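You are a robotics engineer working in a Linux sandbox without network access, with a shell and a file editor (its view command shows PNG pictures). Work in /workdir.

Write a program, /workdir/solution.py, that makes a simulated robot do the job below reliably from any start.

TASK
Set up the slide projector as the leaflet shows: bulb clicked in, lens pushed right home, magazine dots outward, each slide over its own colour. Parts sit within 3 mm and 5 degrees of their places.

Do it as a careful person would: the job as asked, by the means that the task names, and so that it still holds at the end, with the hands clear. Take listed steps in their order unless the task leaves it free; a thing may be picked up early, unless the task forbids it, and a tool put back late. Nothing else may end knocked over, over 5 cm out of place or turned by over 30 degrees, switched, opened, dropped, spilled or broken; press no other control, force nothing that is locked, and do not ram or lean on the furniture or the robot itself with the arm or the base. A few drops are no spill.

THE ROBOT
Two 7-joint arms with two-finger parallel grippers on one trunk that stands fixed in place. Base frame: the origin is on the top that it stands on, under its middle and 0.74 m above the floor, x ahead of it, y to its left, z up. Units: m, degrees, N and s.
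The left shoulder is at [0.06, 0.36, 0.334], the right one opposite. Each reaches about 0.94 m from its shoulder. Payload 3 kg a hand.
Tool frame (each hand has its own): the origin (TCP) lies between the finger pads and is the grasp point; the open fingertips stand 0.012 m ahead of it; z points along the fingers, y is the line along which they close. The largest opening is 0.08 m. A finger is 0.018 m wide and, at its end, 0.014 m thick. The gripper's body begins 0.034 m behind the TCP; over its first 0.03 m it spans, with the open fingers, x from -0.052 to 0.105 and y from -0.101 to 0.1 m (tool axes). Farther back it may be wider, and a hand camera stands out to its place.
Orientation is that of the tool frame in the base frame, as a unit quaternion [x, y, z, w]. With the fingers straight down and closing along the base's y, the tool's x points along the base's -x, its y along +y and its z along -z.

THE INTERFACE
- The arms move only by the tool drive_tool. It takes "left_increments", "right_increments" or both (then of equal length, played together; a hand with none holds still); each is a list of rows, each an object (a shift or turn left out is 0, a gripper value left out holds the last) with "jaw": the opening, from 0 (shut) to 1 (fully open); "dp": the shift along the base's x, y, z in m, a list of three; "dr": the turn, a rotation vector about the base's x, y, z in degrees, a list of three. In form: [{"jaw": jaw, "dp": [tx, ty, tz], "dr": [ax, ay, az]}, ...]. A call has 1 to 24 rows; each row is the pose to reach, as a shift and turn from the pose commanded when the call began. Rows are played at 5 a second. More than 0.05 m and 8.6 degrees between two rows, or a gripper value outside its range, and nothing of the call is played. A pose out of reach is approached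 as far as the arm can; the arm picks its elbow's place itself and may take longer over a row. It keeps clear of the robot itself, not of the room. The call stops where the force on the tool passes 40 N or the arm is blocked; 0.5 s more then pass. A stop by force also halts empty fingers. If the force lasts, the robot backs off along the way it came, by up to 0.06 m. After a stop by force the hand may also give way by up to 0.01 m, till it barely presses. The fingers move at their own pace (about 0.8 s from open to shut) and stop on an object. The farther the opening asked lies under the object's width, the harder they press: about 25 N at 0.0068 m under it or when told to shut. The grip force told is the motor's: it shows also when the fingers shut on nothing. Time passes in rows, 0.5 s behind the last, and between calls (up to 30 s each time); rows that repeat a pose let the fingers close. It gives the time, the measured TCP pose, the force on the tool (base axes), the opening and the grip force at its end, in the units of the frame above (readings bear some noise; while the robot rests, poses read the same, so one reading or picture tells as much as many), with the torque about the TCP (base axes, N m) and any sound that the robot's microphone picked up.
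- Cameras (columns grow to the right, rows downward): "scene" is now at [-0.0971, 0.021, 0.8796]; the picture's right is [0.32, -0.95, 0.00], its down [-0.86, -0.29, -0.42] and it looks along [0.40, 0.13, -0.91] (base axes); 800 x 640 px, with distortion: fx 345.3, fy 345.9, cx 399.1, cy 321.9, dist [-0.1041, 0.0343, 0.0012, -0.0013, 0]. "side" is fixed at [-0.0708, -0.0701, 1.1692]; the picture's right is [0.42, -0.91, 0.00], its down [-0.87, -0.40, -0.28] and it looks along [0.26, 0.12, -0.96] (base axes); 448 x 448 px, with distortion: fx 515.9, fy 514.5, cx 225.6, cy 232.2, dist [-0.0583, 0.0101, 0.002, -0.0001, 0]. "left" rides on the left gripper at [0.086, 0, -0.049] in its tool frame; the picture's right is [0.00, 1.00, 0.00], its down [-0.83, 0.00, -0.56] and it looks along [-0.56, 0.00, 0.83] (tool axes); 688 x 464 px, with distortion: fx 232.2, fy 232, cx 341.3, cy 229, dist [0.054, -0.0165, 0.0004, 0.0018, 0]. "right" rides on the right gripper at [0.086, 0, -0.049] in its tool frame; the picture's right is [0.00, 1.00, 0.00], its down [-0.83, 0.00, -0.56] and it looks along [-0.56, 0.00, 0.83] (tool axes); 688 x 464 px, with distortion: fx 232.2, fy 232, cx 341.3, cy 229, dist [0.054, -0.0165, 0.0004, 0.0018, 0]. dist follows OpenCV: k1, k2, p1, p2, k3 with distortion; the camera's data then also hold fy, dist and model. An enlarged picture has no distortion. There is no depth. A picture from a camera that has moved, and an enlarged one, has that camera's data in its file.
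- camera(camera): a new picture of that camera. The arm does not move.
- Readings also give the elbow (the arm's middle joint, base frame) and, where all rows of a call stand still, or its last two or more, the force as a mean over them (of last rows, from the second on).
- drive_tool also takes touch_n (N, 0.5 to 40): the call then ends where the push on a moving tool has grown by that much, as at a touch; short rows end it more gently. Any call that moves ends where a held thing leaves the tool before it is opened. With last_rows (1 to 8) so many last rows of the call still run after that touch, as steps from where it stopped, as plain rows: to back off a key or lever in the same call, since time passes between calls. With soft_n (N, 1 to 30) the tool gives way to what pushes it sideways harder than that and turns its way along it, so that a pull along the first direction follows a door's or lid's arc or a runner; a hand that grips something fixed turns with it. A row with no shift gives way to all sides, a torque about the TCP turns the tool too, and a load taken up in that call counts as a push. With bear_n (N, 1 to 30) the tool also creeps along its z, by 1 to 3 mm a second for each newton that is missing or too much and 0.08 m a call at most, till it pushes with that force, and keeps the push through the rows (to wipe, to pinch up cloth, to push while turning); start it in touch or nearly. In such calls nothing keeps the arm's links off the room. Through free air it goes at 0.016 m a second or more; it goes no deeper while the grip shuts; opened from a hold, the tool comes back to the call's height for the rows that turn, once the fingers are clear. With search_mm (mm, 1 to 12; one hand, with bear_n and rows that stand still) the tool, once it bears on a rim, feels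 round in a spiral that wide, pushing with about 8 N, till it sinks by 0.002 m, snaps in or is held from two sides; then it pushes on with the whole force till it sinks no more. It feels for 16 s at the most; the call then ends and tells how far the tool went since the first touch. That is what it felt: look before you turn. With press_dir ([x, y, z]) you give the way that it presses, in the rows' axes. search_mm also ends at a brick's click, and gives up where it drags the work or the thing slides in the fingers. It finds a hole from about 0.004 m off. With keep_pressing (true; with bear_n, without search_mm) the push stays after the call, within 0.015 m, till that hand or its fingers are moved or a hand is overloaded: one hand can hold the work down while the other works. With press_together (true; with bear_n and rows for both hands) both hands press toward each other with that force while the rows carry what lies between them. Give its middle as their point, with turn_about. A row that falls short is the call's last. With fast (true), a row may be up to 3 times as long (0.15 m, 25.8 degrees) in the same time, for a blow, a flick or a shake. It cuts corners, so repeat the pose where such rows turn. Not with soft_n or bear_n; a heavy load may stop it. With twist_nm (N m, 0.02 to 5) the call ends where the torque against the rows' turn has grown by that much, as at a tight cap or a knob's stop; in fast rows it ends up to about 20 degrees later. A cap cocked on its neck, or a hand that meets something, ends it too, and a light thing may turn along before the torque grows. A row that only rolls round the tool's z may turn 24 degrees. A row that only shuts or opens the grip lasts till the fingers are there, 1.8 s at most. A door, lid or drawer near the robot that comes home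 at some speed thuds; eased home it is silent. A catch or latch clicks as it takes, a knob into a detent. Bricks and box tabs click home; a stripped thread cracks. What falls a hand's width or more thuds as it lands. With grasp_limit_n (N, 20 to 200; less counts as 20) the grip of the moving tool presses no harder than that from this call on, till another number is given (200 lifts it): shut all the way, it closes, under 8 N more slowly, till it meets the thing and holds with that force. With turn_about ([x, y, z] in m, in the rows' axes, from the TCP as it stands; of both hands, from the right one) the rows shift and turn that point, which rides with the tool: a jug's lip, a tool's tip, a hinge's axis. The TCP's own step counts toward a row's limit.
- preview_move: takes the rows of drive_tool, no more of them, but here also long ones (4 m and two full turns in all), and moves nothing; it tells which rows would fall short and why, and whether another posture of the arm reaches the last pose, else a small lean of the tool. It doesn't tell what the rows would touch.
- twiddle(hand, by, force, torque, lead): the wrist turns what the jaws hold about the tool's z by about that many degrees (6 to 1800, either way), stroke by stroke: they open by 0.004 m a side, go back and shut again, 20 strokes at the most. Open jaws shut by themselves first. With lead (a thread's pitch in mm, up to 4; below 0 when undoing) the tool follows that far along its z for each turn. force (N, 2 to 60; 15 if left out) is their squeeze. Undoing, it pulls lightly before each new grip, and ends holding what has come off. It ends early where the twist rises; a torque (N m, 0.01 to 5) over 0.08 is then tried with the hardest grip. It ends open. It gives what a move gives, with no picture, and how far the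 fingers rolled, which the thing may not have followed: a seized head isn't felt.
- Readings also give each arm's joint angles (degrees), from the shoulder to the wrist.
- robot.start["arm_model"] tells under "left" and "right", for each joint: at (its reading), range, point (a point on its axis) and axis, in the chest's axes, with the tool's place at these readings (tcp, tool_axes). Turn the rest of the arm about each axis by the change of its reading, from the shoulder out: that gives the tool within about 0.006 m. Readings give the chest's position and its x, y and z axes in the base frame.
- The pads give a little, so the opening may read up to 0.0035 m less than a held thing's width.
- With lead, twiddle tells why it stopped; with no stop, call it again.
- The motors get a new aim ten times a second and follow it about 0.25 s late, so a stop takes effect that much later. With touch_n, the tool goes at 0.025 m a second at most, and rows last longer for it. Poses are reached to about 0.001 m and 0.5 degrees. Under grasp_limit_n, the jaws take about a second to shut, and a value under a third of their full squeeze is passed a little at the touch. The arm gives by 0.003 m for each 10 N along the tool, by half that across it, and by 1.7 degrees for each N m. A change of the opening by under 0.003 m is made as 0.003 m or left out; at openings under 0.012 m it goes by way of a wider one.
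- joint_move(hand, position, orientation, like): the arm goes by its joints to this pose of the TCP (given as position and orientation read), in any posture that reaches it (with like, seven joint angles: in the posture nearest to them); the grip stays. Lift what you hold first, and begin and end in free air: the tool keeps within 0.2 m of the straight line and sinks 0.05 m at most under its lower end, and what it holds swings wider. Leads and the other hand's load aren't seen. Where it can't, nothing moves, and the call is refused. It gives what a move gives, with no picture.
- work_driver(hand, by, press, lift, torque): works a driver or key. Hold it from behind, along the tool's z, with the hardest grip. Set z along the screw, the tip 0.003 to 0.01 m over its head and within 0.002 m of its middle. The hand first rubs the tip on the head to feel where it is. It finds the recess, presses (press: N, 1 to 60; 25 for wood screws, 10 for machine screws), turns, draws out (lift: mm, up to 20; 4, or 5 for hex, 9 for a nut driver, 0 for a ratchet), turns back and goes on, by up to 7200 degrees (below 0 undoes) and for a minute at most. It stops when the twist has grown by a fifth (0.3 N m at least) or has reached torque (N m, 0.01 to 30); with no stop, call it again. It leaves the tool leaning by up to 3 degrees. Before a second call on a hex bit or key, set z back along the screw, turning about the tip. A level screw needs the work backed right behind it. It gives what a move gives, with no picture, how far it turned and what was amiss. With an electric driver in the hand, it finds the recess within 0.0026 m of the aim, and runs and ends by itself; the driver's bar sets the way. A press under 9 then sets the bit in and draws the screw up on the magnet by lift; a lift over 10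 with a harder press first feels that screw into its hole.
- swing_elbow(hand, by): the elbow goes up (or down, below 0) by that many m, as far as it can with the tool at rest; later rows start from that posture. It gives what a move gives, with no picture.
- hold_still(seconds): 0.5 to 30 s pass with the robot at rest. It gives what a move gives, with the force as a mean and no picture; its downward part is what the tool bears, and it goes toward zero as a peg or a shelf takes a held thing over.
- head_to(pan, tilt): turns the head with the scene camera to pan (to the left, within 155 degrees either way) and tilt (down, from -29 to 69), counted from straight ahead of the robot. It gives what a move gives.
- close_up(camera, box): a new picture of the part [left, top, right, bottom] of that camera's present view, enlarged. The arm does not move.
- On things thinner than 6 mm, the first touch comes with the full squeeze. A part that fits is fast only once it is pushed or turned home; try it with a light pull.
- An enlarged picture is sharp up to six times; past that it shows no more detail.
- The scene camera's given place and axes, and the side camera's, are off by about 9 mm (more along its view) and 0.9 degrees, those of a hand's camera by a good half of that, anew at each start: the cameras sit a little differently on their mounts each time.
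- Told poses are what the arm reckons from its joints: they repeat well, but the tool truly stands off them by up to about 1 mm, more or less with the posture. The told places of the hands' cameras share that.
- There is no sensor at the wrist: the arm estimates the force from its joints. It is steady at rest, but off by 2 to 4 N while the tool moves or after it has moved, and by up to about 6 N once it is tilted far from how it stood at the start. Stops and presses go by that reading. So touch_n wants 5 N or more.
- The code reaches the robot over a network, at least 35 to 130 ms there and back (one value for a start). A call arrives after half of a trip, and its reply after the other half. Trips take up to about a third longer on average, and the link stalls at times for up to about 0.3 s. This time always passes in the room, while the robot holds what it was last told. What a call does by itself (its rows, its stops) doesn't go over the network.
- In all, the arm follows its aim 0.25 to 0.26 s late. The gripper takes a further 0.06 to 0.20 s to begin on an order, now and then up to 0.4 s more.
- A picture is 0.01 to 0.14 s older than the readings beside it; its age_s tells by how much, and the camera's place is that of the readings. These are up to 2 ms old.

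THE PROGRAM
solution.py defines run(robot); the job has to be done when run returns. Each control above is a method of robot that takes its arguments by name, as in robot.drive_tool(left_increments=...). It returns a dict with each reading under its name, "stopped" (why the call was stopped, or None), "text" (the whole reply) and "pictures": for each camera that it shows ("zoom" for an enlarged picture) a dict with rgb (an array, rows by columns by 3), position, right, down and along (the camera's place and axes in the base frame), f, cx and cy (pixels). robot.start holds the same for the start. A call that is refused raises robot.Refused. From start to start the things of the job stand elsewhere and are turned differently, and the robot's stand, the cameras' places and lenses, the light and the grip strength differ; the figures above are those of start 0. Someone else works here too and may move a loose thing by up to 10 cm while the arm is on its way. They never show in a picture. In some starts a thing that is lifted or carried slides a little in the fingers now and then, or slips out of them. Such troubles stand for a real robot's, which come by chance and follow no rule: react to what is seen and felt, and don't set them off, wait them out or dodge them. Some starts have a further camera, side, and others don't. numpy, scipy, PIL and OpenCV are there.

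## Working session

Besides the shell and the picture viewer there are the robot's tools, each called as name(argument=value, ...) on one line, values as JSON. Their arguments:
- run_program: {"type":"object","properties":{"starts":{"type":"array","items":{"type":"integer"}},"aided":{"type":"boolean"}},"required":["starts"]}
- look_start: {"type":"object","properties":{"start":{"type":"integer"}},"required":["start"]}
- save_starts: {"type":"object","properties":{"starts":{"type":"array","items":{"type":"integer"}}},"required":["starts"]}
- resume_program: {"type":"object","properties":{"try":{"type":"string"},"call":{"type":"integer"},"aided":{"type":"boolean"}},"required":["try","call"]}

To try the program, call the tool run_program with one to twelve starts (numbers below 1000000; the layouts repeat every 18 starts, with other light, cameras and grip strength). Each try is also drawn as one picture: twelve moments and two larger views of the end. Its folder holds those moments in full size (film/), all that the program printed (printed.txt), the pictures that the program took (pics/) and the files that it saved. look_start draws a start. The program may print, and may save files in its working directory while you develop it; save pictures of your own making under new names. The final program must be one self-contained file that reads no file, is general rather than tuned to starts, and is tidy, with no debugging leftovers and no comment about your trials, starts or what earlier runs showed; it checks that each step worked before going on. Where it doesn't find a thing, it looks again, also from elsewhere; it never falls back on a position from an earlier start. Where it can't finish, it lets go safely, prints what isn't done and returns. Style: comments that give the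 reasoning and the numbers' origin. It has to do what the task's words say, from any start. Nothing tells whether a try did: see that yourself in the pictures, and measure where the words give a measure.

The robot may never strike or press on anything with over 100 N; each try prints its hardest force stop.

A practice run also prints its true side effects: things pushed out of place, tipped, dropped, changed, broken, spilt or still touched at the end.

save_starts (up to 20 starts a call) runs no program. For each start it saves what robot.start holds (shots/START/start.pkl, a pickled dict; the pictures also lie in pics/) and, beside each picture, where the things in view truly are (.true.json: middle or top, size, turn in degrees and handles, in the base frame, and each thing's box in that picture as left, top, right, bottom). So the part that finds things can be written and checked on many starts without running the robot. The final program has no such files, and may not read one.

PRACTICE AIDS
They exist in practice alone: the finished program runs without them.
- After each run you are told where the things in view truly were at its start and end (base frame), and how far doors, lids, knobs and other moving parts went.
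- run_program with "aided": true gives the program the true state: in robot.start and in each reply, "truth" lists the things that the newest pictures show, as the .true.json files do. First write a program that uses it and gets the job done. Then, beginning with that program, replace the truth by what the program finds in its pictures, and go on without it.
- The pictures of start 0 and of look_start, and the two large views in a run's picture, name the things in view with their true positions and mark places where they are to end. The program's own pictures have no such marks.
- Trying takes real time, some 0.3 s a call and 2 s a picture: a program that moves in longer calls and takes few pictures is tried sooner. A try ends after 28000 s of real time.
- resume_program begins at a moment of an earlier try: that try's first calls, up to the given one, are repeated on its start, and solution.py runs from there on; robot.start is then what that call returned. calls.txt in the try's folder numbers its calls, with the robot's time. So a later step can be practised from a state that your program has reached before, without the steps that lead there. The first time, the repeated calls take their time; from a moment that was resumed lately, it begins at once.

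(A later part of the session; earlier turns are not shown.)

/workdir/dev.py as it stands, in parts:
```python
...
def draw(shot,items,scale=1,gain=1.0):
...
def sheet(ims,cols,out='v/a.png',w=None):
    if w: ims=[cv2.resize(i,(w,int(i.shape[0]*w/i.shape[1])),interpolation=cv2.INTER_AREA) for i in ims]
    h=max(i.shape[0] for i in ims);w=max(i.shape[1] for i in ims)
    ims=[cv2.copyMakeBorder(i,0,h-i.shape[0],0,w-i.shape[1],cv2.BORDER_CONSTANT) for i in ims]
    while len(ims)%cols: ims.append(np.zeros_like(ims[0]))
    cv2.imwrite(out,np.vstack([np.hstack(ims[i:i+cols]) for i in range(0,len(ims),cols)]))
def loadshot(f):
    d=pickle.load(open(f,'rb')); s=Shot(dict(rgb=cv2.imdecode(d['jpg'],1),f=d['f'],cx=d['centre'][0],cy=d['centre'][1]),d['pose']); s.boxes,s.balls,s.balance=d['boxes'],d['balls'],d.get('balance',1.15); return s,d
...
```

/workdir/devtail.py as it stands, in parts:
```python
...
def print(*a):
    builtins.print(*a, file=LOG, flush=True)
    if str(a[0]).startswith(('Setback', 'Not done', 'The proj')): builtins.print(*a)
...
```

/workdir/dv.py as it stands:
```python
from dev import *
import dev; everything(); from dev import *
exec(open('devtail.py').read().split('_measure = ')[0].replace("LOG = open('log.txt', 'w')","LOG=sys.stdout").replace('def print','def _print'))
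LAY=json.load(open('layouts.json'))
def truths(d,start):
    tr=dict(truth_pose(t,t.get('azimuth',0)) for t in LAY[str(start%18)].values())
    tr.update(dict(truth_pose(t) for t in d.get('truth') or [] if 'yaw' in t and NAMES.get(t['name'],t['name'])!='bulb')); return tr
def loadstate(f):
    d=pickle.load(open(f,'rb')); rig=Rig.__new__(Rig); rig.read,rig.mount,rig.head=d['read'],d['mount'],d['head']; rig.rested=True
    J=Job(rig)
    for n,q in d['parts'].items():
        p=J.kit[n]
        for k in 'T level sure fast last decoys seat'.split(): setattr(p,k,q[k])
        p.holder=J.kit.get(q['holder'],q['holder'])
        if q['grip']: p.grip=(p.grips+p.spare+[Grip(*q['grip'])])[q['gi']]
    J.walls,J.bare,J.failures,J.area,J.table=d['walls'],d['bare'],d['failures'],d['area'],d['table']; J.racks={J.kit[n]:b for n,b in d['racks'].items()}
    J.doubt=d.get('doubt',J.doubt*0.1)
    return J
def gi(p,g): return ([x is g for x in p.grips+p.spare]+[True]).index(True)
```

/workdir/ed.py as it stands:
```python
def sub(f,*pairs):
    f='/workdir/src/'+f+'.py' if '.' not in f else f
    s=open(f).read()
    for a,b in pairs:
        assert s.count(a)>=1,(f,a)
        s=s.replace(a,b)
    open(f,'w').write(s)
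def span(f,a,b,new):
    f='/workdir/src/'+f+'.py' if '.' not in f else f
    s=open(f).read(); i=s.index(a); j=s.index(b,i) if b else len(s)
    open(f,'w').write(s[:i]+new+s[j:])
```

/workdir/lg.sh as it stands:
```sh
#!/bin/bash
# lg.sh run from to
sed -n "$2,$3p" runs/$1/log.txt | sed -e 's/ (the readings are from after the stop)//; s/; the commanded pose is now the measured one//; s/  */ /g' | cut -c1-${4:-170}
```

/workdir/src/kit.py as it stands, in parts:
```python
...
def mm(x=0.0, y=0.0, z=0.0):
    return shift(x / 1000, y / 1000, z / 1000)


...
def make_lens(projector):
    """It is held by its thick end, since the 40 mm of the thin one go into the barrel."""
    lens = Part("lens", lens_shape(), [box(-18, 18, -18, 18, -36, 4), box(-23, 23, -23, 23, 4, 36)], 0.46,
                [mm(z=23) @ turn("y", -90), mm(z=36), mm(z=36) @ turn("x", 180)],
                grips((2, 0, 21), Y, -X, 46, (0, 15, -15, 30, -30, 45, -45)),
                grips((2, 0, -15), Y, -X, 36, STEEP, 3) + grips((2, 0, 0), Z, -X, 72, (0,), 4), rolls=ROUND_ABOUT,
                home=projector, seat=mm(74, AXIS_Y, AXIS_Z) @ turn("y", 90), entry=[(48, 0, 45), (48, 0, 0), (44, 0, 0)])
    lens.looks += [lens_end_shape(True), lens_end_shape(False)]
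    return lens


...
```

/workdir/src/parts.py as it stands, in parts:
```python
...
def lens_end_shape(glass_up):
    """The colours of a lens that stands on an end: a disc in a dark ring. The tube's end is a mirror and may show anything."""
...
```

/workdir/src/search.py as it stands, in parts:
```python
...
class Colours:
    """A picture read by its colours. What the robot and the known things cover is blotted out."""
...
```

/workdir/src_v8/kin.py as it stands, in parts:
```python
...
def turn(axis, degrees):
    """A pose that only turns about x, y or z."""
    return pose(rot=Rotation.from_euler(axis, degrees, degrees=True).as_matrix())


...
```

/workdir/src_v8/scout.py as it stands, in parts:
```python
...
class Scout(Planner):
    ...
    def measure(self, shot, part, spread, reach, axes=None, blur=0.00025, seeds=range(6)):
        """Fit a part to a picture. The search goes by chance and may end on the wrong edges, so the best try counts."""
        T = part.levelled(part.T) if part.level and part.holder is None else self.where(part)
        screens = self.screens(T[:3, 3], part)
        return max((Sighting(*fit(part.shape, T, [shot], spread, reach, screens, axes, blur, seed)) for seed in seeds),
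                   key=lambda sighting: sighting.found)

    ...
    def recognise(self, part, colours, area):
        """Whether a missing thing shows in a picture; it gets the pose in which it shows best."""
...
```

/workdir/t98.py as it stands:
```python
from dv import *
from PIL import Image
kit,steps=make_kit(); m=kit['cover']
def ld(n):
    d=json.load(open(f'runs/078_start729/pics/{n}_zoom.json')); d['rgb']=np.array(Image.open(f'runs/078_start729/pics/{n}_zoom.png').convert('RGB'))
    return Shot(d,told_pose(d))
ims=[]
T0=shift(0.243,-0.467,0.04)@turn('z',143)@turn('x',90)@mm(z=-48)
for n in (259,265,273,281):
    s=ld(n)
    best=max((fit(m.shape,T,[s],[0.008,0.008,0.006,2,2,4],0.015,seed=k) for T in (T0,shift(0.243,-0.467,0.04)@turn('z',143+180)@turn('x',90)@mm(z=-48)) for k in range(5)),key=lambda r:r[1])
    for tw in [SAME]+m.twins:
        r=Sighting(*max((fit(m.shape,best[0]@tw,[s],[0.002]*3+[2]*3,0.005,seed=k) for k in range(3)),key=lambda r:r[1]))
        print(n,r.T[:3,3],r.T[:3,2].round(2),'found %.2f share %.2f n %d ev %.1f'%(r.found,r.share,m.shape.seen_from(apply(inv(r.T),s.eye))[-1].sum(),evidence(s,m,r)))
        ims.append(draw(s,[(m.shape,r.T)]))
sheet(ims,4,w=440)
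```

```bash
cd /workdir && python3 mont.py v/a.png 3 520 runs/081_start817/f046_lens.jpg runs/081_start817/f048_lens.jpg runs/081_start817/f061_lens.jpg runs/081_start817/f063_lens.jpg runs/081_start817/f044_lens.jpg runs/081_start817/f038_lens.jpg; cat mont.py; cat src/search.py
```

```text
import sys,cv2,numpy as np
# mont.py out cols width files...
out,cols,w=sys.argv[1],int(sys.argv[2]),int(sys.argv[3])
ims=[]
for f in sys.argv[4:]:
    im=cv2.imread(f); im=cv2.resize(im,(w,int(im.shape[0]*w/im.shape[1])),interpolation=cv2.INTER_AREA)
    cv2.putText(im,f.split('/')[-1][:-4],(4,16),0,0.5,(0,255,255),1); ims.append(im)
h=max(i.shape[0] for i in ims)
ims=[np.vstack([i,np.zeros((h-i.shape[0],w,3),np.uint8)]) for i in ims]
while len(ims)%cols: ims.append(np.zeros_like(ims[0]))
cv2.imwrite(out,np.vstack([np.hstack(ims[i:i+cols]) for i in range(0,len(ims),cols)]))


# ---------------------------------------------------------------- finding things by their colours
WOOD = np.float32([140, 98, 66])  # each picture is balanced so that the table shows this colour
# Brightness, warmth and greenness of each colour in such pictures, and how widely each of them scatters.
PAINTS = {"wood": (4.65, 0.69, 0.02, 0.35, 0.13, 0.05), "pine": (4.95, 0.64, 0.045, 0.18, 0.1, 0.05),
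          "hole": (4.1, 0.65, 0.03, 0.35, 0.25, 0.08), "enamel": (4.9, 0.03, 0.04, 0.35, 0.12, 0.06),
          "black": (4.1, 0.17, 0, 0.3, 0.2, 0.06), "steel": (5.15, 0.2, 0.01, 0.55, 0.18, 0.06),
          "glass": (4.67, 0.25, 0.015, 0.45, 0.22, 0.06), "brass": (4.45, 1.08, 0.22, 0.6, 0.35, 0.12),
          "grey": (4.95, 0.26, 0.03, 0.4, 0.13, 0.06), "jade": (4.55, 0.03, 0.37, 0.4, 0.17, 0.13),
          "red": (4.35, 1.2, -0.42, 0.5, 0.35, 0.18), "white": (5.3, 0.23, 0.01, 0.35, 0.15, 0.06),
          "blue": (4.5, -0.6, -0.15, 0.5, 0.4, 0.15), "yellow": (4.8, 1.3, 0.36, 0.5, 0.4, 0.16),
          "green": (4.4, 0.22, 0.5, 0.5, 0.2, 0.18), "lining": (4.5, 0.03, 0.04, 0.7, 0.15, 0.06),
          "coating": (4.55, -0.3, -0.05, 0.35, 0.25, 0.07), "charcoal": (4.3, 0.14, 0, 0.45, 0.18, 0.06)}
VIVID = ("red", "blue", "yellow", "green", "brass")  # close to, these look purer still
RIVALS = {"green": "jade", "jade": "green", "white": "grey", "grey": "white"}  # these are easily mistaken
BALL = unit([v for v in itertools.product((-1, 0, 1), repeat=3) if any(v)])  # points all round a unit ball


def white_balance(picture):
    """Gains that undo a camera's colour cast. The table lies ahead of the robot, and little on it is warmer than its wood."""
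    shot, points = Shot(picture, told_pose(picture)), np.mgrid[0.1:0.6:0.005, -0.55:0.55:0.005, :1].reshape(3, -1).T
    column, row = shot.project(points[shot.sees(points)]).astype(int).T
    if len(row) < 500:
        return 1.15  # the cameras' usual gain
    pixels = np.float32(shot.rgb[row, column])
    warmth = np.log((pixels[:, 0] + 5) / (pixels[:, 2] + 5))
    return WOOD / np.median(pixels[abs(warmth - np.percentile(warmth, 85)) < 0.15], 0)


class Colours:
    """A picture read by its colours. What the robot and the known things cover is blotted out."""

    def __init__(self, shot):
        self.shot, self.maps = shot, {}
        rgb = np.float32(shot.rgb) * shot.balance
        pixels = rgb[::4, ::4].reshape(-1, 3)
        r, g, b = np.log(pixels + 5).T
        wood = (r - b > 0.45) & (r - b < 1.2) & (abs(g - (r + b) / 2) < 0.12)
        gain = WOOD / np.median(pixels[wood], 0) if wood.mean() > 0.03 else 1.0  # the light differs from place to place
        r, g, b = np.moveaxis(np.log(cv2.GaussianBlur(rgb, (0, 0), 0.7) * gain + 12), -1, 0)
        self.channels = np.dstack([(r + g + b) / 3, r - b, g - (r + b) / 2])
        self.glare = np.float32(0.8) * (shot.rgb.min(-1) > 245)  # metal may mirror the lamp
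        self.covered = np.zeros(shot.rgb.shape[:2], np.uint8)
        self.uncover()

    def uncover(self):
        """Leave only the robot blotted out."""
        self.covered[:] = 0
        self.cover(self.shot.boxes + FRAME_BOXES)
        for *centre, radius in self.shot.balls:
            self.blot(centre + 1.15 * radius * BALL, self.covered)

    def blot(self, points, mask):
        """Mark in a mask what lies within the outline of these points."""
        if (apply(inv(self.shot.pose), points)[:, 2] > 0.01).any():
            pixels = np.clip(self.shot.project(points), -2e4, 2e4).astype(np.int32)
            cv2.fillConvexPoly(mask, cv2.convexHull(pixels), 1)
        return mask

    def cover(self, boxes, margin=0.001):
        for T, half in boxes:
            self.blot(apply(T, SIGNS * (half + margin)), self.covered)

    def likeness(self, colour):
        """A map of how well the pixels match a colour, 0 to 1."""
        if colour not in self.maps:
            like = self.nearness(colour)
            if colour in RIVALS:
                like = like * np.minimum(like / self.nearness(RIVALS[colour]), 1)
            self.maps[colour] = np.maximum(like, self.glare) if colour in ("grey", "steel") else like
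        return self.maps[colour]

    def nearness(self, colour):
        middle, scatter = np.float32(PAINTS[colour]).reshape(2, 3)
        hue, channels = middle / scatter * np.float32([0, 1, 1]), self.channels / scatter
        if colour in VIVID:
            channels[..., 1:] /= np.maximum(channels @ hue / (hue @ hue), 1)[..., None]
        return 1 / (1 + np.square(np.square(channels - middle / scatter) @ np.ones(3, np.float32)) / 3)

    def table(self):
        """Two opposite corners of the table, a little inside its edges, from the wide stretches of wood in the picture."""
        wood = (cv2.blur(self.likeness("wood"), (9, 9)) > 0.4).astype(np.uint8)
        wood = cv2.morphologyEx(wood, cv2.MORPH_OPEN, np.ones((35, 35)))
        _, labels, sizes, _ = cv2.connectedComponentsWithStats(wood)
        wood &= (sizes[:, 4] > 0.05 * wood.sum())[labels]
        points = np.vstack([self.shot.on_level(np.argwhere(wood)[::50, ::-1], 0), *FOOT.values()])[:, :2]
        return np.maximum(points.min(0) + 0.025, [-0.03, -0.8]), np.minimum(points.max(0) - 0.025, [0.9, 0.8])

    def plain(self):
        """Where the picture shows wood with no more contrast than its grain has."""
        contrast = cv2.morphologyEx(self.channels[..., 0], cv2.MORPH_GRADIENT, np.ones((7, 7)))
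        return (self.likeness("wood") > 0.3) & (contrast < 0.3) & (self.covered == 0)

    def shown(self, colour, points):
        """For each row of points, how well they show a colour. Where they are covered, that counts a little."""
        column, row = np.moveaxis(np.clip(self.shot.project(points), 0, self.shot.size - 1).round().astype(int), -1, 0)
        likeness = self.likeness(colour.split()[-1])[row, column]
        if colour.startswith("not "):
            return np.where(self.covered[row, column], np.maximum(1 - likeness, 0.7), 1 - likeness).mean(-1)
        return np.where(self.covered[row, column], 0.2 + 0.2 * likeness, likeness).mean(-1)

    def match(self, shape, poses):
        """How well a shape shows its colours at each of these poses."""
        match = np.ones(len(poses))
        for colour, spots in shape.spots.items():
            alive = match > 0.1
            match[alive] *= self.shown(colour, spots @ poses[alive, :3, :3].transpose(0, 2, 1) + poses[alive, None, :3, 3])
        return match

    def explained(self, colour, points):
        """Of the pixels in this colour that lie in or near the outline of these points, the share inside it."""
        shows = (self.likeness(colour) > 0.3) > self.covered
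        inside, near = (np.count_nonzero(self.blot(some, np.zeros_like(self.covered)) & shows)
                        for some in (points, points.mean(0) + 0.045 * BALL))
        return (inside + 10) / (near + 10)

    def candidates(self, shape, stance, area, most=5):
        """The poses in this stance, between these two corners of an area, that match best: (match, pose)."""
        def posed(places):
            poses = np.tile(SAME, (len(places), 1, 1))
            poses[:, :2, 3], poses[:, :3, :3] = places[:, :2], Rotation.from_rotvec(places[:, 2:] * Z).as_matrix()
            return poses @ stance

        colour, key = shape.key[0], apply(stance, shape.key[1])
        size = np.linalg.norm(np.vstack(list(shape.spots.values())), axis=1).max()
        step, yaws = min(size / 10, 0.015), np.radians(np.arange(0, 360, 10))
        seeds = self.shot.on_level(np.argwhere((self.likeness(colour) > 0.4) > self.covered)[:, ::-1], key[2])[:, :2]
        seeds = seeds[((seeds > area[0]) & (seeds < area[1])).all(1)]
        cells, index, counts = np.unique(np.round(seeds / step) @ [1, 1e4], return_inverse=True, return_counts=True)
        if not len(cells):
            return []
        seeds = np.column_stack([np.bincount(index, seeds[:, i]) / counts for i in (0, 1)])
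        yaws, seeds = np.tile(yaws, len(seeds)), np.repeat(seeds, len(yaws), 0)
        c, s = np.cos(yaws), np.sin(yaws)
        places = np.column_stack([seeds[:, 0] - c * key[0] + s * key[1], seeds[:, 1] - s * key[0] - c * key[1], yaws])
        match = np.concatenate([self.match(shape, posed(some)) for some in np.array_split(places, len(places) // 5000 + 1)])
        rng, found = np.random.default_rng(0), []
        while len(found) < most and match.max() > 0.14:
            best = places[np.argmax(match)]
            match[np.linalg.norm(places[:, :2] - best[:2], axis=1) < size / 2] = 0
            for narrow in (1, 0.6, 0.3):
                tries = best + np.vstack([O, rng.normal(size=(150, 3))]) * [step, step, 0.1] * narrow
                matches = self.match(shape, posed(tries))
                best = tries[np.argsort(-matches)[:8]].mean(0)
            found.append((matches.max(), posed(best[None])[0]))
        return found

    def outlines(self, shape, stance, area, step=0.0012):
        """The same for a plate that lies flat, by the lines of its upper face alone, since metal may look any shade."""
        rows = np.vstack(shape.rows)
        points, along = apply(stance, rows[:, :3]), rows[:, 3:6] @ stance[:3, :3].T
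        top = points[:, 2].max()
        upper = (points[:, 2] > top - 0.0015) & (abs(along[:, 2]) < 0.1)
        view = self.shot.on_level(self.shot.size * (SIGNS[:4, 1:] > 0), top)[:, :2]
        x, y = map(np.arange, np.maximum(area[0], view.min(0)), np.minimum(area[1], view.max(0)), [step] * 2)
        if min(len(x), len(y)) < 2:
            return []
        grid = np.stack(np.meshgrid(x, y, top), -1)[:, :, 0]
        pixels = self.shot.project(grid)
        plan = self.shot.sample(cv2.GaussianBlur(self.shot.channels, (0, 0), 0.4 * step * self.shot.f / self.shot.eye[2]), pixels)
        # A direction is squared as a complex number, so that it doesn't matter which side of a line is brighter.
        lines = np.square((cv2.Sobel(plan, -1, 1, 0) + 1j * cv2.Sobel(plan, -1, 0, 1)) / 4).sum(-1)
        lines *= ((pixels > 0) & (pixels < self.shot.size)).all(-1) / (abs(lines) + 0.06 ** 2)
        found = []
        for yaw in np.radians(range(0, 180, 6)):
            at, way = ((some[upper, 0] + 1j * some[upper, 1]) * np.exp(1j * yaw) for some in (points / step, along))
            pattern = np.zeros((69, 69), complex)
            np.add.at(pattern, (np.int32(at.imag + 34.5), np.int32(at.real + 34.5)), -way ** 2 / len(way))
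            score = sum(cv2.filter2D(np.float32(half(lines)), -1, cv2.GaussianBlur(np.float32(half(pattern)), (0, 0), 0.7),
                                     borderType=cv2.BORDER_CONSTANT) for half in (np.real, np.imag))
            found.append((score.max(), shift(*grid.reshape(-1, 3)[np.argmax(score), :2]) @ turn("z", np.degrees(yaw)) @ stance))
        return [guess for guess in sorted(found, key=lambda guess: -guess[0])[:2] if guess[0] > 0.5]  # chance gives up to a half
```

View /workdir/v/a.png

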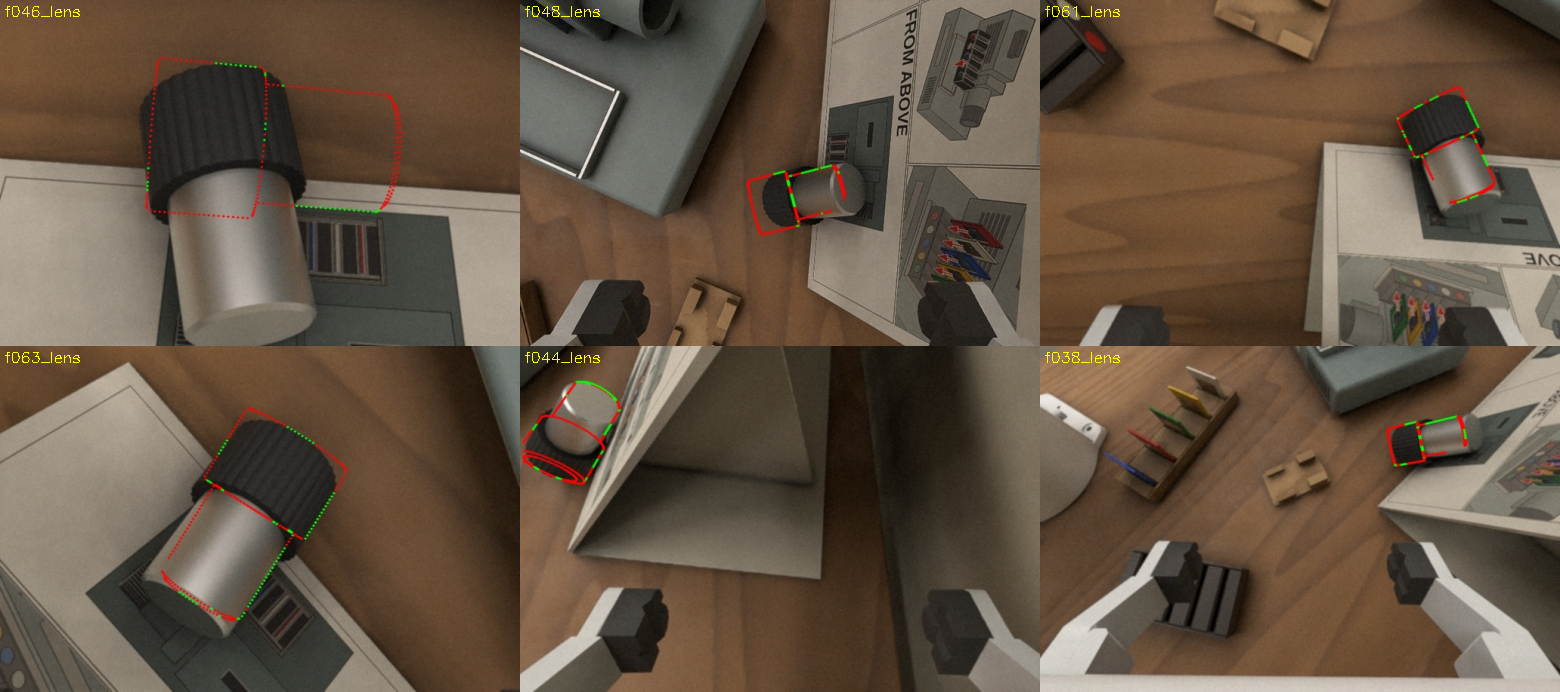

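```bash
cd /workdir && ./lg.sh 081_start814 118 275 150 | grep -v "climb5\|unlike" | head -130
```

```text
 f051_lens climb12 w0.001 found 0.55 share 0.08 moved [ 9.5 -1. -49.7] [19.4 12.7 46.3] vs truth [-236.7 -25.6 -14.7]
 f052_lens climb12 w0.024 found 0.33 share 1.00 moved [-87.2 348.9 6.7] [-146.6 -104.1 -7.1] vs truth [-19.7 -2.7 4.7]
 look_out lens t 285 real 459
 f054_lens climb12 w0.006 found 0.38 share 1.00 moved [5.6 1. 0.9] [11.5 3.2 -7. ] vs truth [ -6.2 0.8 -14.1]
 f055_lens climb12 w0.016 found 0.31 share 1.00 moved [ 5. 0.3 10.2] [-119.4 -19.9 -114. ] vs truth [-19.4 -2.4 -4.8]
 survey -> leaflet [524 65 0] d5; projector [201 18 0] d2; magazine [ 457 -252 0] d2; lens [398 101 24] d16; red slide [ 241 -255 29] d0; blue slide [
 tilts [('lamp house cover', 0, [139, 50, 98]), ('projection lens', 90, [405, 101, 38]), ('slide magazine', 0, [459, -253, 14])]
 inspect lens t 306 real 495
 f056_lens refine found 0.32 share 1.00 moved [ 7. -0.6 8.4] [-0.1 0.9 -1.8] vs truth [-0.3 -0.1 -5.5]
 f057_lens climb4 w0.323 found 0.32 share 1.00 moved [-0.3 -0.1 0.6] [-5.7 -2.3 -0.1] vs truth [-0.7 -0.2 -4.9]
 f058_lens climb12 w0.003 found 0.32 share 1.00 moved [ 3.5 0.2 11.4] [ 3.8 12.1 0.4] vs truth [-15. -4.2 9.4]
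 f059_lens climb12 w0.013 found 0.33 share 1.00 moved [ 1.6 9.6 -0.2] [ 5.4 -1.9 132.4] vs truth [-16.1 11. -15.2]
Setback: the lens isn't where it was.
 recover False t 330 real 535
 survey t 330 real 535
 overview -> True
 f060_lens climb12 w0.001 found 0.57 share 0.07 moved [ 31.2 3.2 -77.4] [-1.1 0.4 -6.4] vs truth [-208.9 -23.2 -14.4]
 f061_lens climb12 w0.028 found 0.33 share 1.00 moved [-84.4 337.3 19.7] [ 28. 121.3 -116.2] vs truth [-19.9 -2.8 4.7]
 look_out lens t 347 real 575
 f063_lens climb12 w0.003 found 0.38 share 0.96 moved [ 19.2 -8.6 -13.2] [131.5 -16.9 117.3] vs truth [ 0.1 -6. -15.2]
 f064_lens climb12 w0.012 found 0.36 share 1.00 moved [-0.1 11.3 15.2] [ 114.7 53.9 -116.6] vs truth [-19.7 7.4 0.2]
 survey -> leaflet [524 65 0] d5; projector [201 18 0] d2; magazine [ 457 -252 0] d2; lens [404 104 25] d14; red slide [ 241 -255 29] d0; blue slide [
 tilts [('lamp house cover', 0, [139, 50, 98]), ('projection lens', 90, [405, 101, 38]), ('slide magazine', 0, [459, -253, 14])]
 inspect lens t 363 real 604
 f065_lens refine found 0.39 share 1.00 moved [-0.9 -5.9 4.6] [-0.9 -1.3 2.8] vs truth [-1.8 -2.7 -8.7]
 f066_lens climb4 w0.385 found 0.39 share 1.00 moved [0. 0. 0.] [ 0. -0.1 -0. ] vs truth [-1.8 -2.7 -8.7]
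 f068_lens climb12 w0.005 found 0.44 share 1.00 moved [7.5 5.5 7.4] [ 1.5 -11.6 13. ] vs truth [-5.4 -2.5 -7.6]
 f069_lens refine found 0.36 share 1.00 moved [1.8 1.3 4. ] [-0.1 -2.1 0.5] vs truth [-3.5 -2.1 -7.2]
 f070_lens climb4 w0.363 found 0.36 share 1.00 moved [ 1. -0.2 -0.5] [-1.7 -2.6 0.5] vs truth [-2.5 -2.4 -7.7]
Setback: the lens isn't where it was.
 recover False t 375 real 632
 survey t 375 real 632
 overview -> True
 f071_lens confirm found 0.27 share 1.00 moved [-0.9 2.9 -0. ] [-0. -0. 8.3] vs truth [ -6.2 -0.5 -11.3]
 f072_lens climb12 w0.001 found 0.43 share 0.14 moved [ 1.4 -5.5 -43.1] [-7.3 42. 37.8] vs truth [-243.8 -29.8 -8.1]
 f073_lens climb12 w0.027 found 0.32 share 1.00 moved [-54.5 334.7 13.1] [ 14.5 123.3 -120. ] vs truth [-12.2 -1.4 -1.9]
 look_out lens t 390 real 663
 f074_lens climb12 w0.004 found 0.37 share 0.62 moved [ 99.9 -15.7 78.8] [ -14.5 3.5 -154.2] vs truth [-160.5 -41.6 63.8]
 look_out lens t 408 real 678
 f076_lens climb12 w0.013 found 0.31 share 1.00 moved [ 2.8 0.8 11.6] [-60.5 59.1 32.2] vs truth [-20.3 -3.6 -3.4]
 survey -> leaflet [524 65 0] d5; projector [201 18 0] d2; magazine [ 457 -252 0] d2; lens [395 100 21] d20; red slide [ 241 -255 29] d0; blue slide [
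 tilts [('lamp house cover', 0, [139, 50, 98]), ('projection lens', 90, [405, 101, 38]), ('slide magazine', 0, [459, -253, 14])]
 inspect lens t 416 real 691
 f077_lens refine found 0.27 share 0.98 moved [11.7 1.8 1.9] [ 0.8 -5.1 2.4] vs truth [ 1.8 1.1 -14.9]
 f078_lens climb12 w0.014 found 0.32 share 1.00 moved [-0.4 21. 1. ] [ 2.6 -5.5 133.9] vs truth [-17.4 22.1 -14. ]
Setback: the lens isn't where it was.
 recover False t 437 real 709
 survey t 437 real 709
 overview -> True
 f079_lens climb12 w0.001 found 0.59 share 0.07 moved [ 29.5 3.2 -77.4] [-1.1 0.5 -7.1] vs truth [-209.1 -23.2 -14.4]
 f080_lens climb12 w0.022 found 0.32 share 1.00 moved [-81.5 340.6 13. ] [ 0.2 119.4 -111.2] vs truth [-10.9 -1.3 -2. ]
 look_out lens t 450 real 743
 f081_lens climb12 w0.002 found 0.58 share 0.17 moved [-84. -46.2 0.3] [ 0.3 2.9 -122. ] vs truth [-195.1 -37.1 35.3]
 f082_lens climb12 w0.009 found 0.34 share 1.00 moved [12. -3.9 4.2] [ 0.1 -1.8 27.3] vs truth [-12.6 -8.8 -10.8]
 look_out lens t 470 real 759
 f083_lens climb12 w0.003 found 0.34 share 0.96 moved [ 8.3 -13.5 5.5] [-87.8 -10.4 17.9] vs truth [-105.3 -21.5 40.5]
 f084_lens climb12 w0.018 found 0.33 share 1.00 moved [ 2.7 -1. 8.2] [-91.1 44.9 77.1] vs truth [-20.5 -2.8 -6.8]
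 look_out lens t 482 real 777
 survey -> leaflet [524 65 0] d5; projector [201 18 0] d2; magazine [ 457 -252 0] d2; lens [406 86 19] d24; red slide [ 241 -255 29] d0; blue slide [ 
 tilts [('lamp house cover', 0, [139, 50, 98]), ('projection lens', 90, [405, 101, 38]), ('slide magazine', 0, [459, -253, 14])]
 inspect lens t 492 real 789
 f086_lens refine found 0.24 share 0.93 moved [-3.8 7.4 0.1] [4.8 6.5 8.3] vs truth [ -3.3 -7.6 -18.7]
 f087_lens climb12 w0.009 found 0.31 share 1.00 moved [ 9.2 15.3 13.9] [ 6.2 -90.9 -10.6] vs truth [-16.1 10.6 -1.1]
Setback: the lens isn't where it was.
 recover False t 501 real 806
 survey t 501 real 806
 overview -> True
 f088_lens climb12 w0.001 found 0.59 share 0.07 moved [ 30.6 3.4 -77.4] [-1.2 0.5 -6.1] vs truth [-208.8 -23.2 -14.4]
 f089_lens climb12 w0.023 found 0.31 share 1.00 moved [-84. 350. -0.8] [-177.1 13.1 -3.6] vs truth [-16.6 -2. -2.8]
 look_out lens t 518 real 832
 f090_lens climb12 w0.003 found 0.37 share 1.00 moved [-137.9 -15.1 66.2] [ 95.9 -48.6 94.1] vs truth [-157.2 -12.2 64.2]
 look_out lens t 538 real 852
 f091_lens climb12 w0.014 found 0.36 share 1.00 moved [ 7.9 -4.6 10.2] [-23.2 90. 53.4] vs truth [-20.7 -2.7 -4.8]
 look_out lens t 549 real 867
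 look_out lens t 570 real 877
 f092_lens climb12 w0.017 found 0.35 share 0.97 moved [ 2. 22.4 -14.3] [-86.1 18.5 32.8] vs truth [-16.8 22.1 -16.3]
 look_out lens t 576 real 890
 f093_lens climb12 w0.012 found 0.32 share 0.86 moved [ 1.6 19.4 -13.5] [-88.1 31.1 40.3] vs truth [-18.4 16.9 -15.5]
 look_out lens t 586 real 900
 f094_lens climb12 w0.010 found 0.31 share 0.58 moved [ 2.5 -8.4 12.3] [ 50.9 79. -37.5] vs truth [-24.4 -0.8 -2.7]
 look_out lens t 596 real 909
 f095_lens climb12 w0.003 found 0.39 share 0.99 moved [-141. -14. 69.8] [ 91.2 -52.3 90.9] vs truth [-159.9 -11.6 67.8]
 f096_lens climb12 w0.015 found 0.32 share 1.00 moved [ 1.8 4.6 11.8] [ 57.1 76.5 -88.9] vs truth [-20.3 0.8 -3.2]
 look_out lens t 614 real 924
 f097_lens climb12 w0.020 found 0.36 share 0.94 moved [14.2 -3.9 -4.1] [4.7 0.3 3.2] vs truth [ -2.3 -17.3 -19.1]
 look_out lens t 624 real 936
 f098_lens climb12 w0.024 found 0.34 share 0.59 moved [-11.6 -9.7 -8.8] [-114.8 34. -123.5] vs truth [ 55.4 -355.1 -10.8]
 look_out lens t 640 real 951
 f099_lens climb12 w0.007 found 0.52 share 0.40 moved [ 2.4 11.4 4.6] [-1.3 18.8 -4.6] vs truth [-182.2 -28.1 39.6]
 look_out lens t 656 real 970
 look_out lens t 672 real 977
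 f100_lens climb12 w0.006 found 0.87 share 0.31 moved [-279.1 1.9 -3.1] [ 0.4 0.5 -171.9] vs truth [-291.9 23.7 -18.1]
 f101_lens climb12 w0.013 found 0.46 share 0.75 moved [16.2 4.7 1.5] [ 0.1 -1. -8.3] vs truth [ -7.7 3. -13.5]
 tilts [('lamp house cover', 0, [139, 50, 98]), ('projection lens', 90, [405, 101, 38]), ('slide magazine', 0, [459, -253, 14])]
Setback: the lens isn't to be seen.
 recover False t 679 real 991
 survey t 679 real 991
 overview -> True
 f102_lens climb12 w0.001 found 0.59 share 0.06 moved [ 52.1 6.3 -78.1] [ -1.5 0.3 -43.3] vs truth [-210.1 -22.1 -15.1]
 f103_lens climb12 w0.022 found 0.30 share 1.00 moved [-65.6 335.2 13. ] [-77.4 -66.9 82.4] vs truth [-17.2 -2.1 -2. ]
 look_out lens t 694 real 1015
 f105_lens climb12 w0.003 found 0.80 share 0.21 moved [ -3.8 -23. 56.9] [ 6.1 -9.3 124.1] vs truth [-218.3 -29.4 41.9]
 survey -> leaflet [524 65 0] d5; projector [201 18 0] d2; magazine [ 457 -252 0] d2; lens [406 100 32] d6; red slide [ 241 -255 29] d0; blue slide [ 
 tilts [('lamp house cover', 0, [139, 50, 98]), ('projection lens', 90, [405, 101, 38]), ('slide magazine', 0, [459, -253, 14])]
 inspect lens t 713 real 1031
 f106_lens refine found 0.63 share 1.00 moved [-0.7 0.5 6.6] [ 0.4 -8.5 0.8] vs truth [ 0.2 -0.4 0.7]
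== install lens t 723 real 1035
 plan_pick -> lens 12.3 right grip w46 c0.6 visit 0.7 [ 48. 24. 7. 122. -9. 37. 58.]
 f107_lens refine found 0.64 share 1.00 moved [-0.4 0.3 -0.2] [ 0. -0.5 0.1] vs truth [-0.2 -0.1 0.5]
 grasp -> width 45.1
 f108_lens check_hold found 0.71 share 0.80 moved [ 0.3 0.1 -0.1] [ 0. 0.3 -0.1] vs truth [-0.6 0.6 0. ]
 set_down lens t 737 real 1043
 > drive_tool 752.0 stopped in row 8 (right hand): TOUCH
 f109_lens refine found 0.61 share 1.00 moved [-3.5 -1.1 0.6] [-0.4 -0.1 -0.2] vs truth [-0.5 -0.1 0.6]
 f110_lens climb4 w0.605 found 0.60 share 1.00 moved [-0. -0. 0.] [-0. -0. -0.] vs truth [-0.5 -0.1 0.6]
 plan_pick -> lens 2.64 right grip w46 c0.0 visit 0.7 [ 8. 11. -11. 144. -4. 37. 73.]
 f111_lens refine found 0.71 share 1.00 moved [0.2 0.9 0.2] [0.3 0.1 0. ] vs truth [-0.3 0.8 0.8]
 grasp -> width 44.8
 f112_lens check_hold found 0.76 share 1.00 moved [0.8 0.1 0.8] [-0.1 -0.4 0.3] vs truth [-0.2 0.4 0.2]
 put_in lens visit 2.2 [ 42. 15. 16. 133. -8. 33. -126.] t 771 real 1066
 f113_lens check_hold found 0.77 share 1.00 moved [0.8 0.1 0.8] [-0.1 -0.4 0.3] vs truth [0.8 0.9 0.8]
 f114_projector check_home found 0.56 share 0.34 moved [-1.2 1.8 -0.2] [0.1 0.1 0.1] vs truth [-0.5 0.4 0.2]
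 f115_lens check_hold found 0.76 share 1.00 moved [0.9 0. 0.8] [-0. -0.4 0.3] vs truth [ 0.5 -0. 0.6]
 f116_projector check_home found 0.47 share 0.51 moved [-0.1 0.3 -0.1] [ 0. -0.1 -0.2] vs truth [-0.6 0.7 0.1]
 > drive_tool 795.5 stopped in row 8 (right hand): TOUCH
 push_home -> True off [0.4 0.3 0.5] force [-0.2, 0.3, 0.1]
 f117_projector check_home found 0.58 share 0.54 moved [ 0.6 -0.1 -0.4] [-0.1 0.1 -0. ] vs truth [-0. 0.5 -0.3]
 f118_lens put_in found 0.71 share 0.78 moved [ 1.8 0. -0.2] [-0.3 1.7 -0.2] vs truth [0.6 0.5 0.5]
== install magazine t 800 real 1087
 f119_magazine refine found 0.73 share 1.00 moved [ 2. -0.8 -0.3] [-0. -0.3 -0.2] vs truth [ 0.4 0.1 -0.2]
```

```bash
cd /workdir && R=runs/081_start814; python3 mont.py v/a.png 3 520 $R/f056_lens.jpg $R/f065_lens.jpg $R/f069_lens.jpg $R/f077_lens.jpg $R/f106_lens.jpg $R/f054_lens.jpg; ./lg.sh 081_start814 100 118 170
```

```text
 f046_lens climb5 w0.087 found 0.79 share 0.63 moved [-10.4 -2.2 -7.7] [-11.5 -0.5 0.7] vs truth [ 2.5 1.3 -7.7]
 f047_lens climb12 w0.101 found 0.79 share 0.64 moved [ -1.7 -0.8 -13.9] [13.4 1.2 -3.4] vs truth [ 5.9 2. -13.9]
 survey -> leaflet [524 65 0]; projector [201 18 0] d2; magazine [ 457 -252 0] d2; lens [359 93 9] d15; red slide [ 241 -255 29] d0; blue slide [ 251 -289 29] d0; yellow 
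 tilts [('lamp house cover', 0, [139, 50, 98]), ('projection lens', 99, [353, 91, 23]), ('slide magazine', 0, [459, -253, 14])]
 inspect lens t 224 real 388
 > unlike [ 11. -0. -11. 0. 0. -0. -0.]
 f048_lens refine found 0.78 share 1.00 moved [-6.2 -1.6 13.8] [ 0. -0. -0.4] vs truth [-0.3 0.4 -0.1]
== install lens t 246 real 397
 plan_pick -> lens 4.63 right grip w46 c0.1 visit 1.2 [ 33. 28. 18. 118. 5. 45. 43.]
 f049_lens refine found 0.81 share 1.00 moved [ 0.4 -0.1 0.5] [ 0. -0.2 -0.2] vs truth [0.1 0.3 0.4]
 grasp -> width 44.8
 f050_lens check_hold found 0.64 share 0.96 moved [-0.6 0.1 0.5] [-0.1 0.2 0.1] vs truth [-0.3 0.6 0.7]
 put_in lens visit 2.8 [ 45. 28. 16. 109. -11. 72. 60.] t 270 real 412
 DROP lens [346. 94. 108.]
Setback: dropped on purpose.
 recover False t 274 real 414
 survey t 276 real 414
 overview -> True
 f051_lens climb12 w0.001 found 0.55 share 0.08 moved [ 9.5 -1. -49.7] [19.4 12.7 46.3] vs truth [-236.7 -25.6 -14.7]
```

View /workdir/v/a.png

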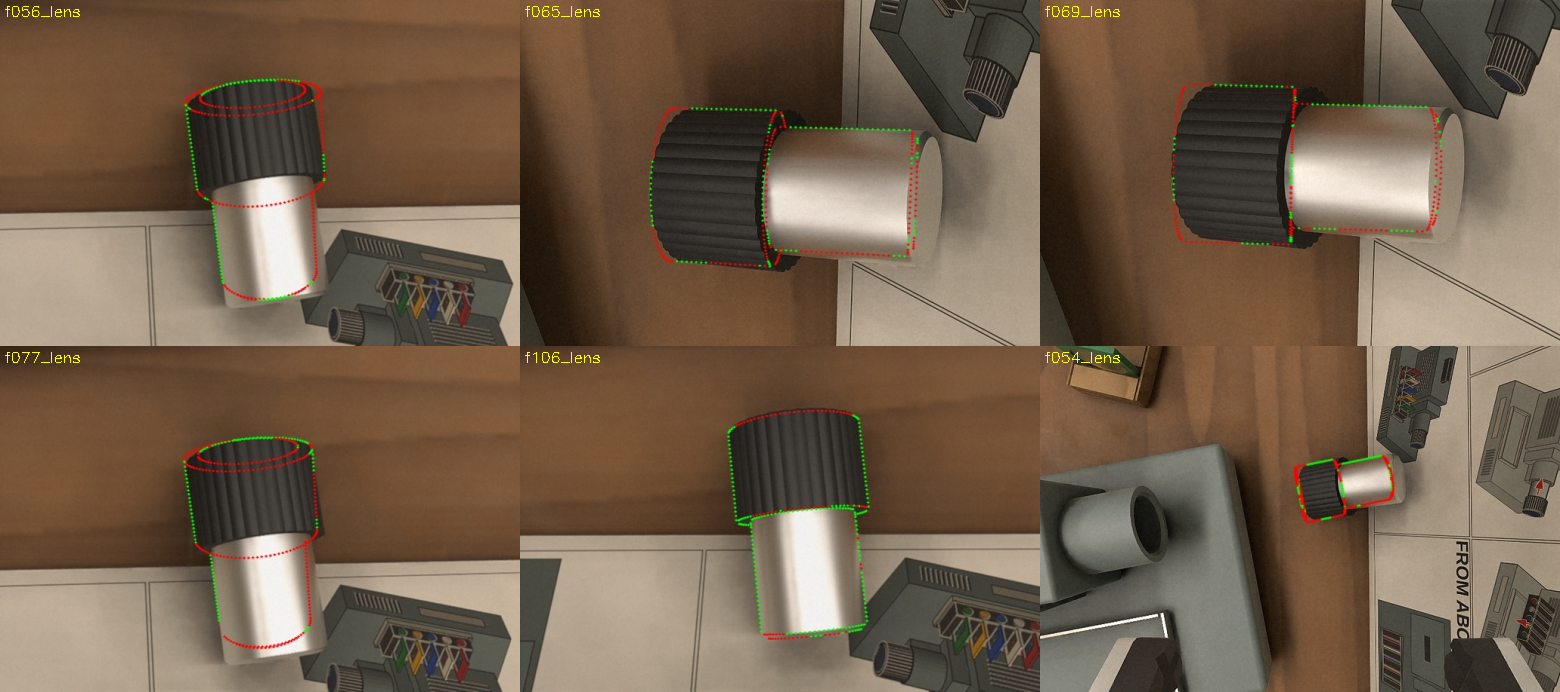

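```bash
cd /workdir && cat dev.py | head -60; cat t103.py; ls runs/081_start814/s*.pkl runs/081_start817/s*.pkl runs/081_start814/o*.pkl runs/081_start817/o*.pkl
```

```text
import pickle,time,sys,json,glob,os
for f in ('head','kin','room','edges','parts','search'): exec(open(f'/workdir/src/{f}.py').read())
np.set_printoptions(precision=3,suppress=True,linewidth=200)
def draw(shot,items,scale=1,gain=1.0):
    im=cv2.resize(np.clip(shot.rgb[...,::-1]*float(gain),0,255).astype(np.uint8),None,fx=scale,fy=scale,interpolation=cv2.INTER_CUBIC)
    for shape,T in items:
        m=Marks(shape,T,shot,0.001,most=5000)
        if not len(m.index): continue
        ag=m.agreement(np.zeros(len(m.index)),0.0005).max(1)
        for p,a in zip(m.pixels,ag):
            cv2.circle(im,tuple(((p+0.5)*scale*16-8).astype(int)),16,(0,255,0) if a>0.4 else (0,0,255),-1,cv2.LINE_AA,4)
    return im
def sheet(ims,cols,out='v/a.png',w=None):
    if w: ims=[cv2.resize(i,(w,int(i.shape[0]*w/i.shape[1])),interpolation=cv2.INTER_AREA) for i in ims]
    h=max(i.shape[0] for i in ims);w=max(i.shape[1] for i in ims)
    ims=[cv2.copyMakeBorder(i,0,h-i.shape[0],0,w-i.shape[1],cv2.BORDER_CONSTANT) for i in ims]
    while len(ims)%cols: ims.append(np.zeros_like(ims[0]))
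    cv2.imwrite(out,np.vstack([np.hstack(ims[i:i+cols]) for i in range(0,len(ims),cols)]))
def loadshot(f):
    d=pickle.load(open(f,'rb')); s=Shot(dict(rgb=cv2.imdecode(d['jpg'],1),f=d['f'],cx=d['centre'][0],cy=d['centre'][1]),d['pose']); s.boxes,s.balls,s.balance=d['boxes'],d['balls'],d.get('balance',1.15); return s,d
def everything():
    for f in 'rig kit plan scout job'.split(): exec(open(f'/workdir/src/{f}.py').read(),globals())
exec(open('t98.py').read().split('for n in')[0])
M=pose(HAND_EYE,np.array([[0,1,0],[-0.83,0,-0.56],[-0.56,0,0.83]]).T); M=squared(M)
for n in (209,214,215):
    s=ld(n); tool=s.pose@inv(M); res=[]
    for g in m.grips[:12]:
        if g.width>0.02: continue
        for k in range(4):
            r=fit(m.shape,tool@inv(g.T),[s],[0.008,0.004,0.008,3,10,3],0.015,(),tool,seed=k); res.append(r)
    T,f,sh=max(res,key=lambda r:r[1]); H=inv(T)@tool
    print(n,round(f,2),round(sh,2),'pad in cover',(apply(H,Z*PAD)*1000).round(1),'z',H[:3,2],'y',H[:3,1])
    ims.append(draw(s,[(m.shape,T)]))
sheet(ims,3,w=600)
runs/081_start814/o000.pkl
runs/081_start814/o020.pkl
runs/081_start814/o039.pkl
runs/081_start814/o045.pkl
runs/081_start814/o050.pkl
runs/081_start814/o059.pkl
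runs/081_start814/o070.pkl
runs/081_start814/o078.pkl
runs/081_start814/o087.pkl
runs/081_start814/o101.pkl
runs/081_start814/o129.pkl
runs/081_start814/o147.pkl
runs/081_start814/o171.pkl
runs/081_start814/s020.pkl
runs/081_start814/s039.pkl
runs/081_start814/s045.pkl
runs/081_start814/s050.pkl
runs/081_start814/s059.pkl
runs/081_start814/s070.pkl
runs/081_start814/s078.pkl
runs/081_start814/s087.pkl
runs/081_start814/s101.pkl
runs/081_start814/s129.pkl
runs/081_start814/s147.pkl
runs/081_start817/o000.pkl
runs/081_start817/o014.pkl
runs/081_start817/o022.pkl
runs/081_start817/o028.pkl
runs/081_start817/o046.pkl
runs/081_start817/o058.pkl
runs/081_start817/o064.pkl
runs/081_start817/o073.pkl
runs/081_start817/o081.pkl
runs/081_start817/o093.pkl
runs/081_start817/o109.pkl
runs/081_start817/o118.pkl
runs/081_start817/s014.pkl
runs/081_start817/s022.pkl
runs/081_start817/s028.pkl
runs/081_start817/s046.pkl
runs/081_start817/s058.pkl
runs/081_start817/s064.pkl
runs/081_start817/s073.pkl
runs/081_start817/s081.pkl
runs/081_start817/s090.pkl
runs/081_start817/s093.pkl
runs/081_start817/s109.pkl
runs/081_start817/s118.pkl
runs/081_start817/s135.pkl
```

```bash
cd /workdir && python3 - <<'E'
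from ed import *
sub('kit',('''    lens.looks += [lens_end_shape(True), lens_end_shape(False)]
''','''    lens.looks += [lens_end_shape(True), lens_end_shape(False)]
    lens.leans = [mm(z=z) @ turn("y", tilt) for z, tilt in ((42, 145), (38, 120), (36, 55))]  # with one end up on something
'''))
E
cat > t104.py <<'E'
from dv import *
import glob
cases=[('081_start814','s059',[405,101,38],['o050','f054_lens','f056_lens','f065_lens','f077_lens','f082_lens','f090_lens','f097_lens']),
       ('081_start817','s046',[421,-26,42],['o046','f037_lens','f038_lens','f044_lens','f046_lens','f048_lens','f061_lens','f063_lens'])]
k=int(sys.argv[1]); ims=[]
for run,st,truth,pics in cases[k:k+1]:
    for f in pics:
        J=loadstate(f'runs/{run}/{st}.pkl'); p=J.kit['lens']; p.T=None; p.decoys=[]
        s,d=loadshot(f'runs/{run}/{f}.pkl'); t=time.time()
        ok=J.recognise(p,Colours(s),J.area)
        print(run,f,ok, '' if not ok else ((p.T[:3,3]*1000-truth).round(),'tilt',np.degrees(np.arccos(p.T[2,2])).round(), 'found %.2f'%J.measure(s,p,[1e-5]*3+[.01]*3,0.001,blur=0.0005,seeds=[0]).found),'%.0fs'%(time.time()-t),flush=True)
        if ok: ims.append(draw(s,[(p.shape,p.T)]))
sheet(ims,4,out=f'v/l{k}.png',w=450)
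E
export OMP_NUM_THREADS=1; (python3 t104.py 0 > o1.txt 2>&1 &) ; python3 t104.py 1 > o2.txt 2>&1; sleep 10; cat o1.txt o2.txt
```

```text
081_start814 o050 True (array([  45., -343.,   -3.]), 'tilt', np.float64(55.0), 'found 0.64') 10s
081_start814 f054_lens True (array([-0., -0., -0.]), 'tilt', np.float64(121.0), 'found 0.77') 7s
081_start814 f056_lens False  5s
081_start814 f065_lens True (array([ -5.,  -4., -11.]), 'tilt', np.float64(96.0), 'found 0.42') 4s
081_start814 f077_lens False  6s
081_start814 f082_lens True (array([-0., -0., -0.]), 'tilt', np.float64(121.0), 'found 0.78') 7s
081_start814 f090_lens True (array([-0., -1., -2.]), 'tilt', np.float64(119.0), 'found 0.59') 8s
081_start814 f097_lens True (array([-0., -1., -0.]), 'tilt', np.float64(120.0), 'found 0.71') 4s
081_start817 o046 False  9s
081_start817 f037_lens False  6s
081_start817 f038_lens False  6s
081_start817 f044_lens True (array([ -8.,  10., -14.]), 'tilt', np.float64(85.0), 'found 0.40') 4s
081_start817 f046_lens False  7s
081_start817 f048_lens False  7s
081_start817 f061_lens False  3s
081_start817 f063_lens False  5s
```

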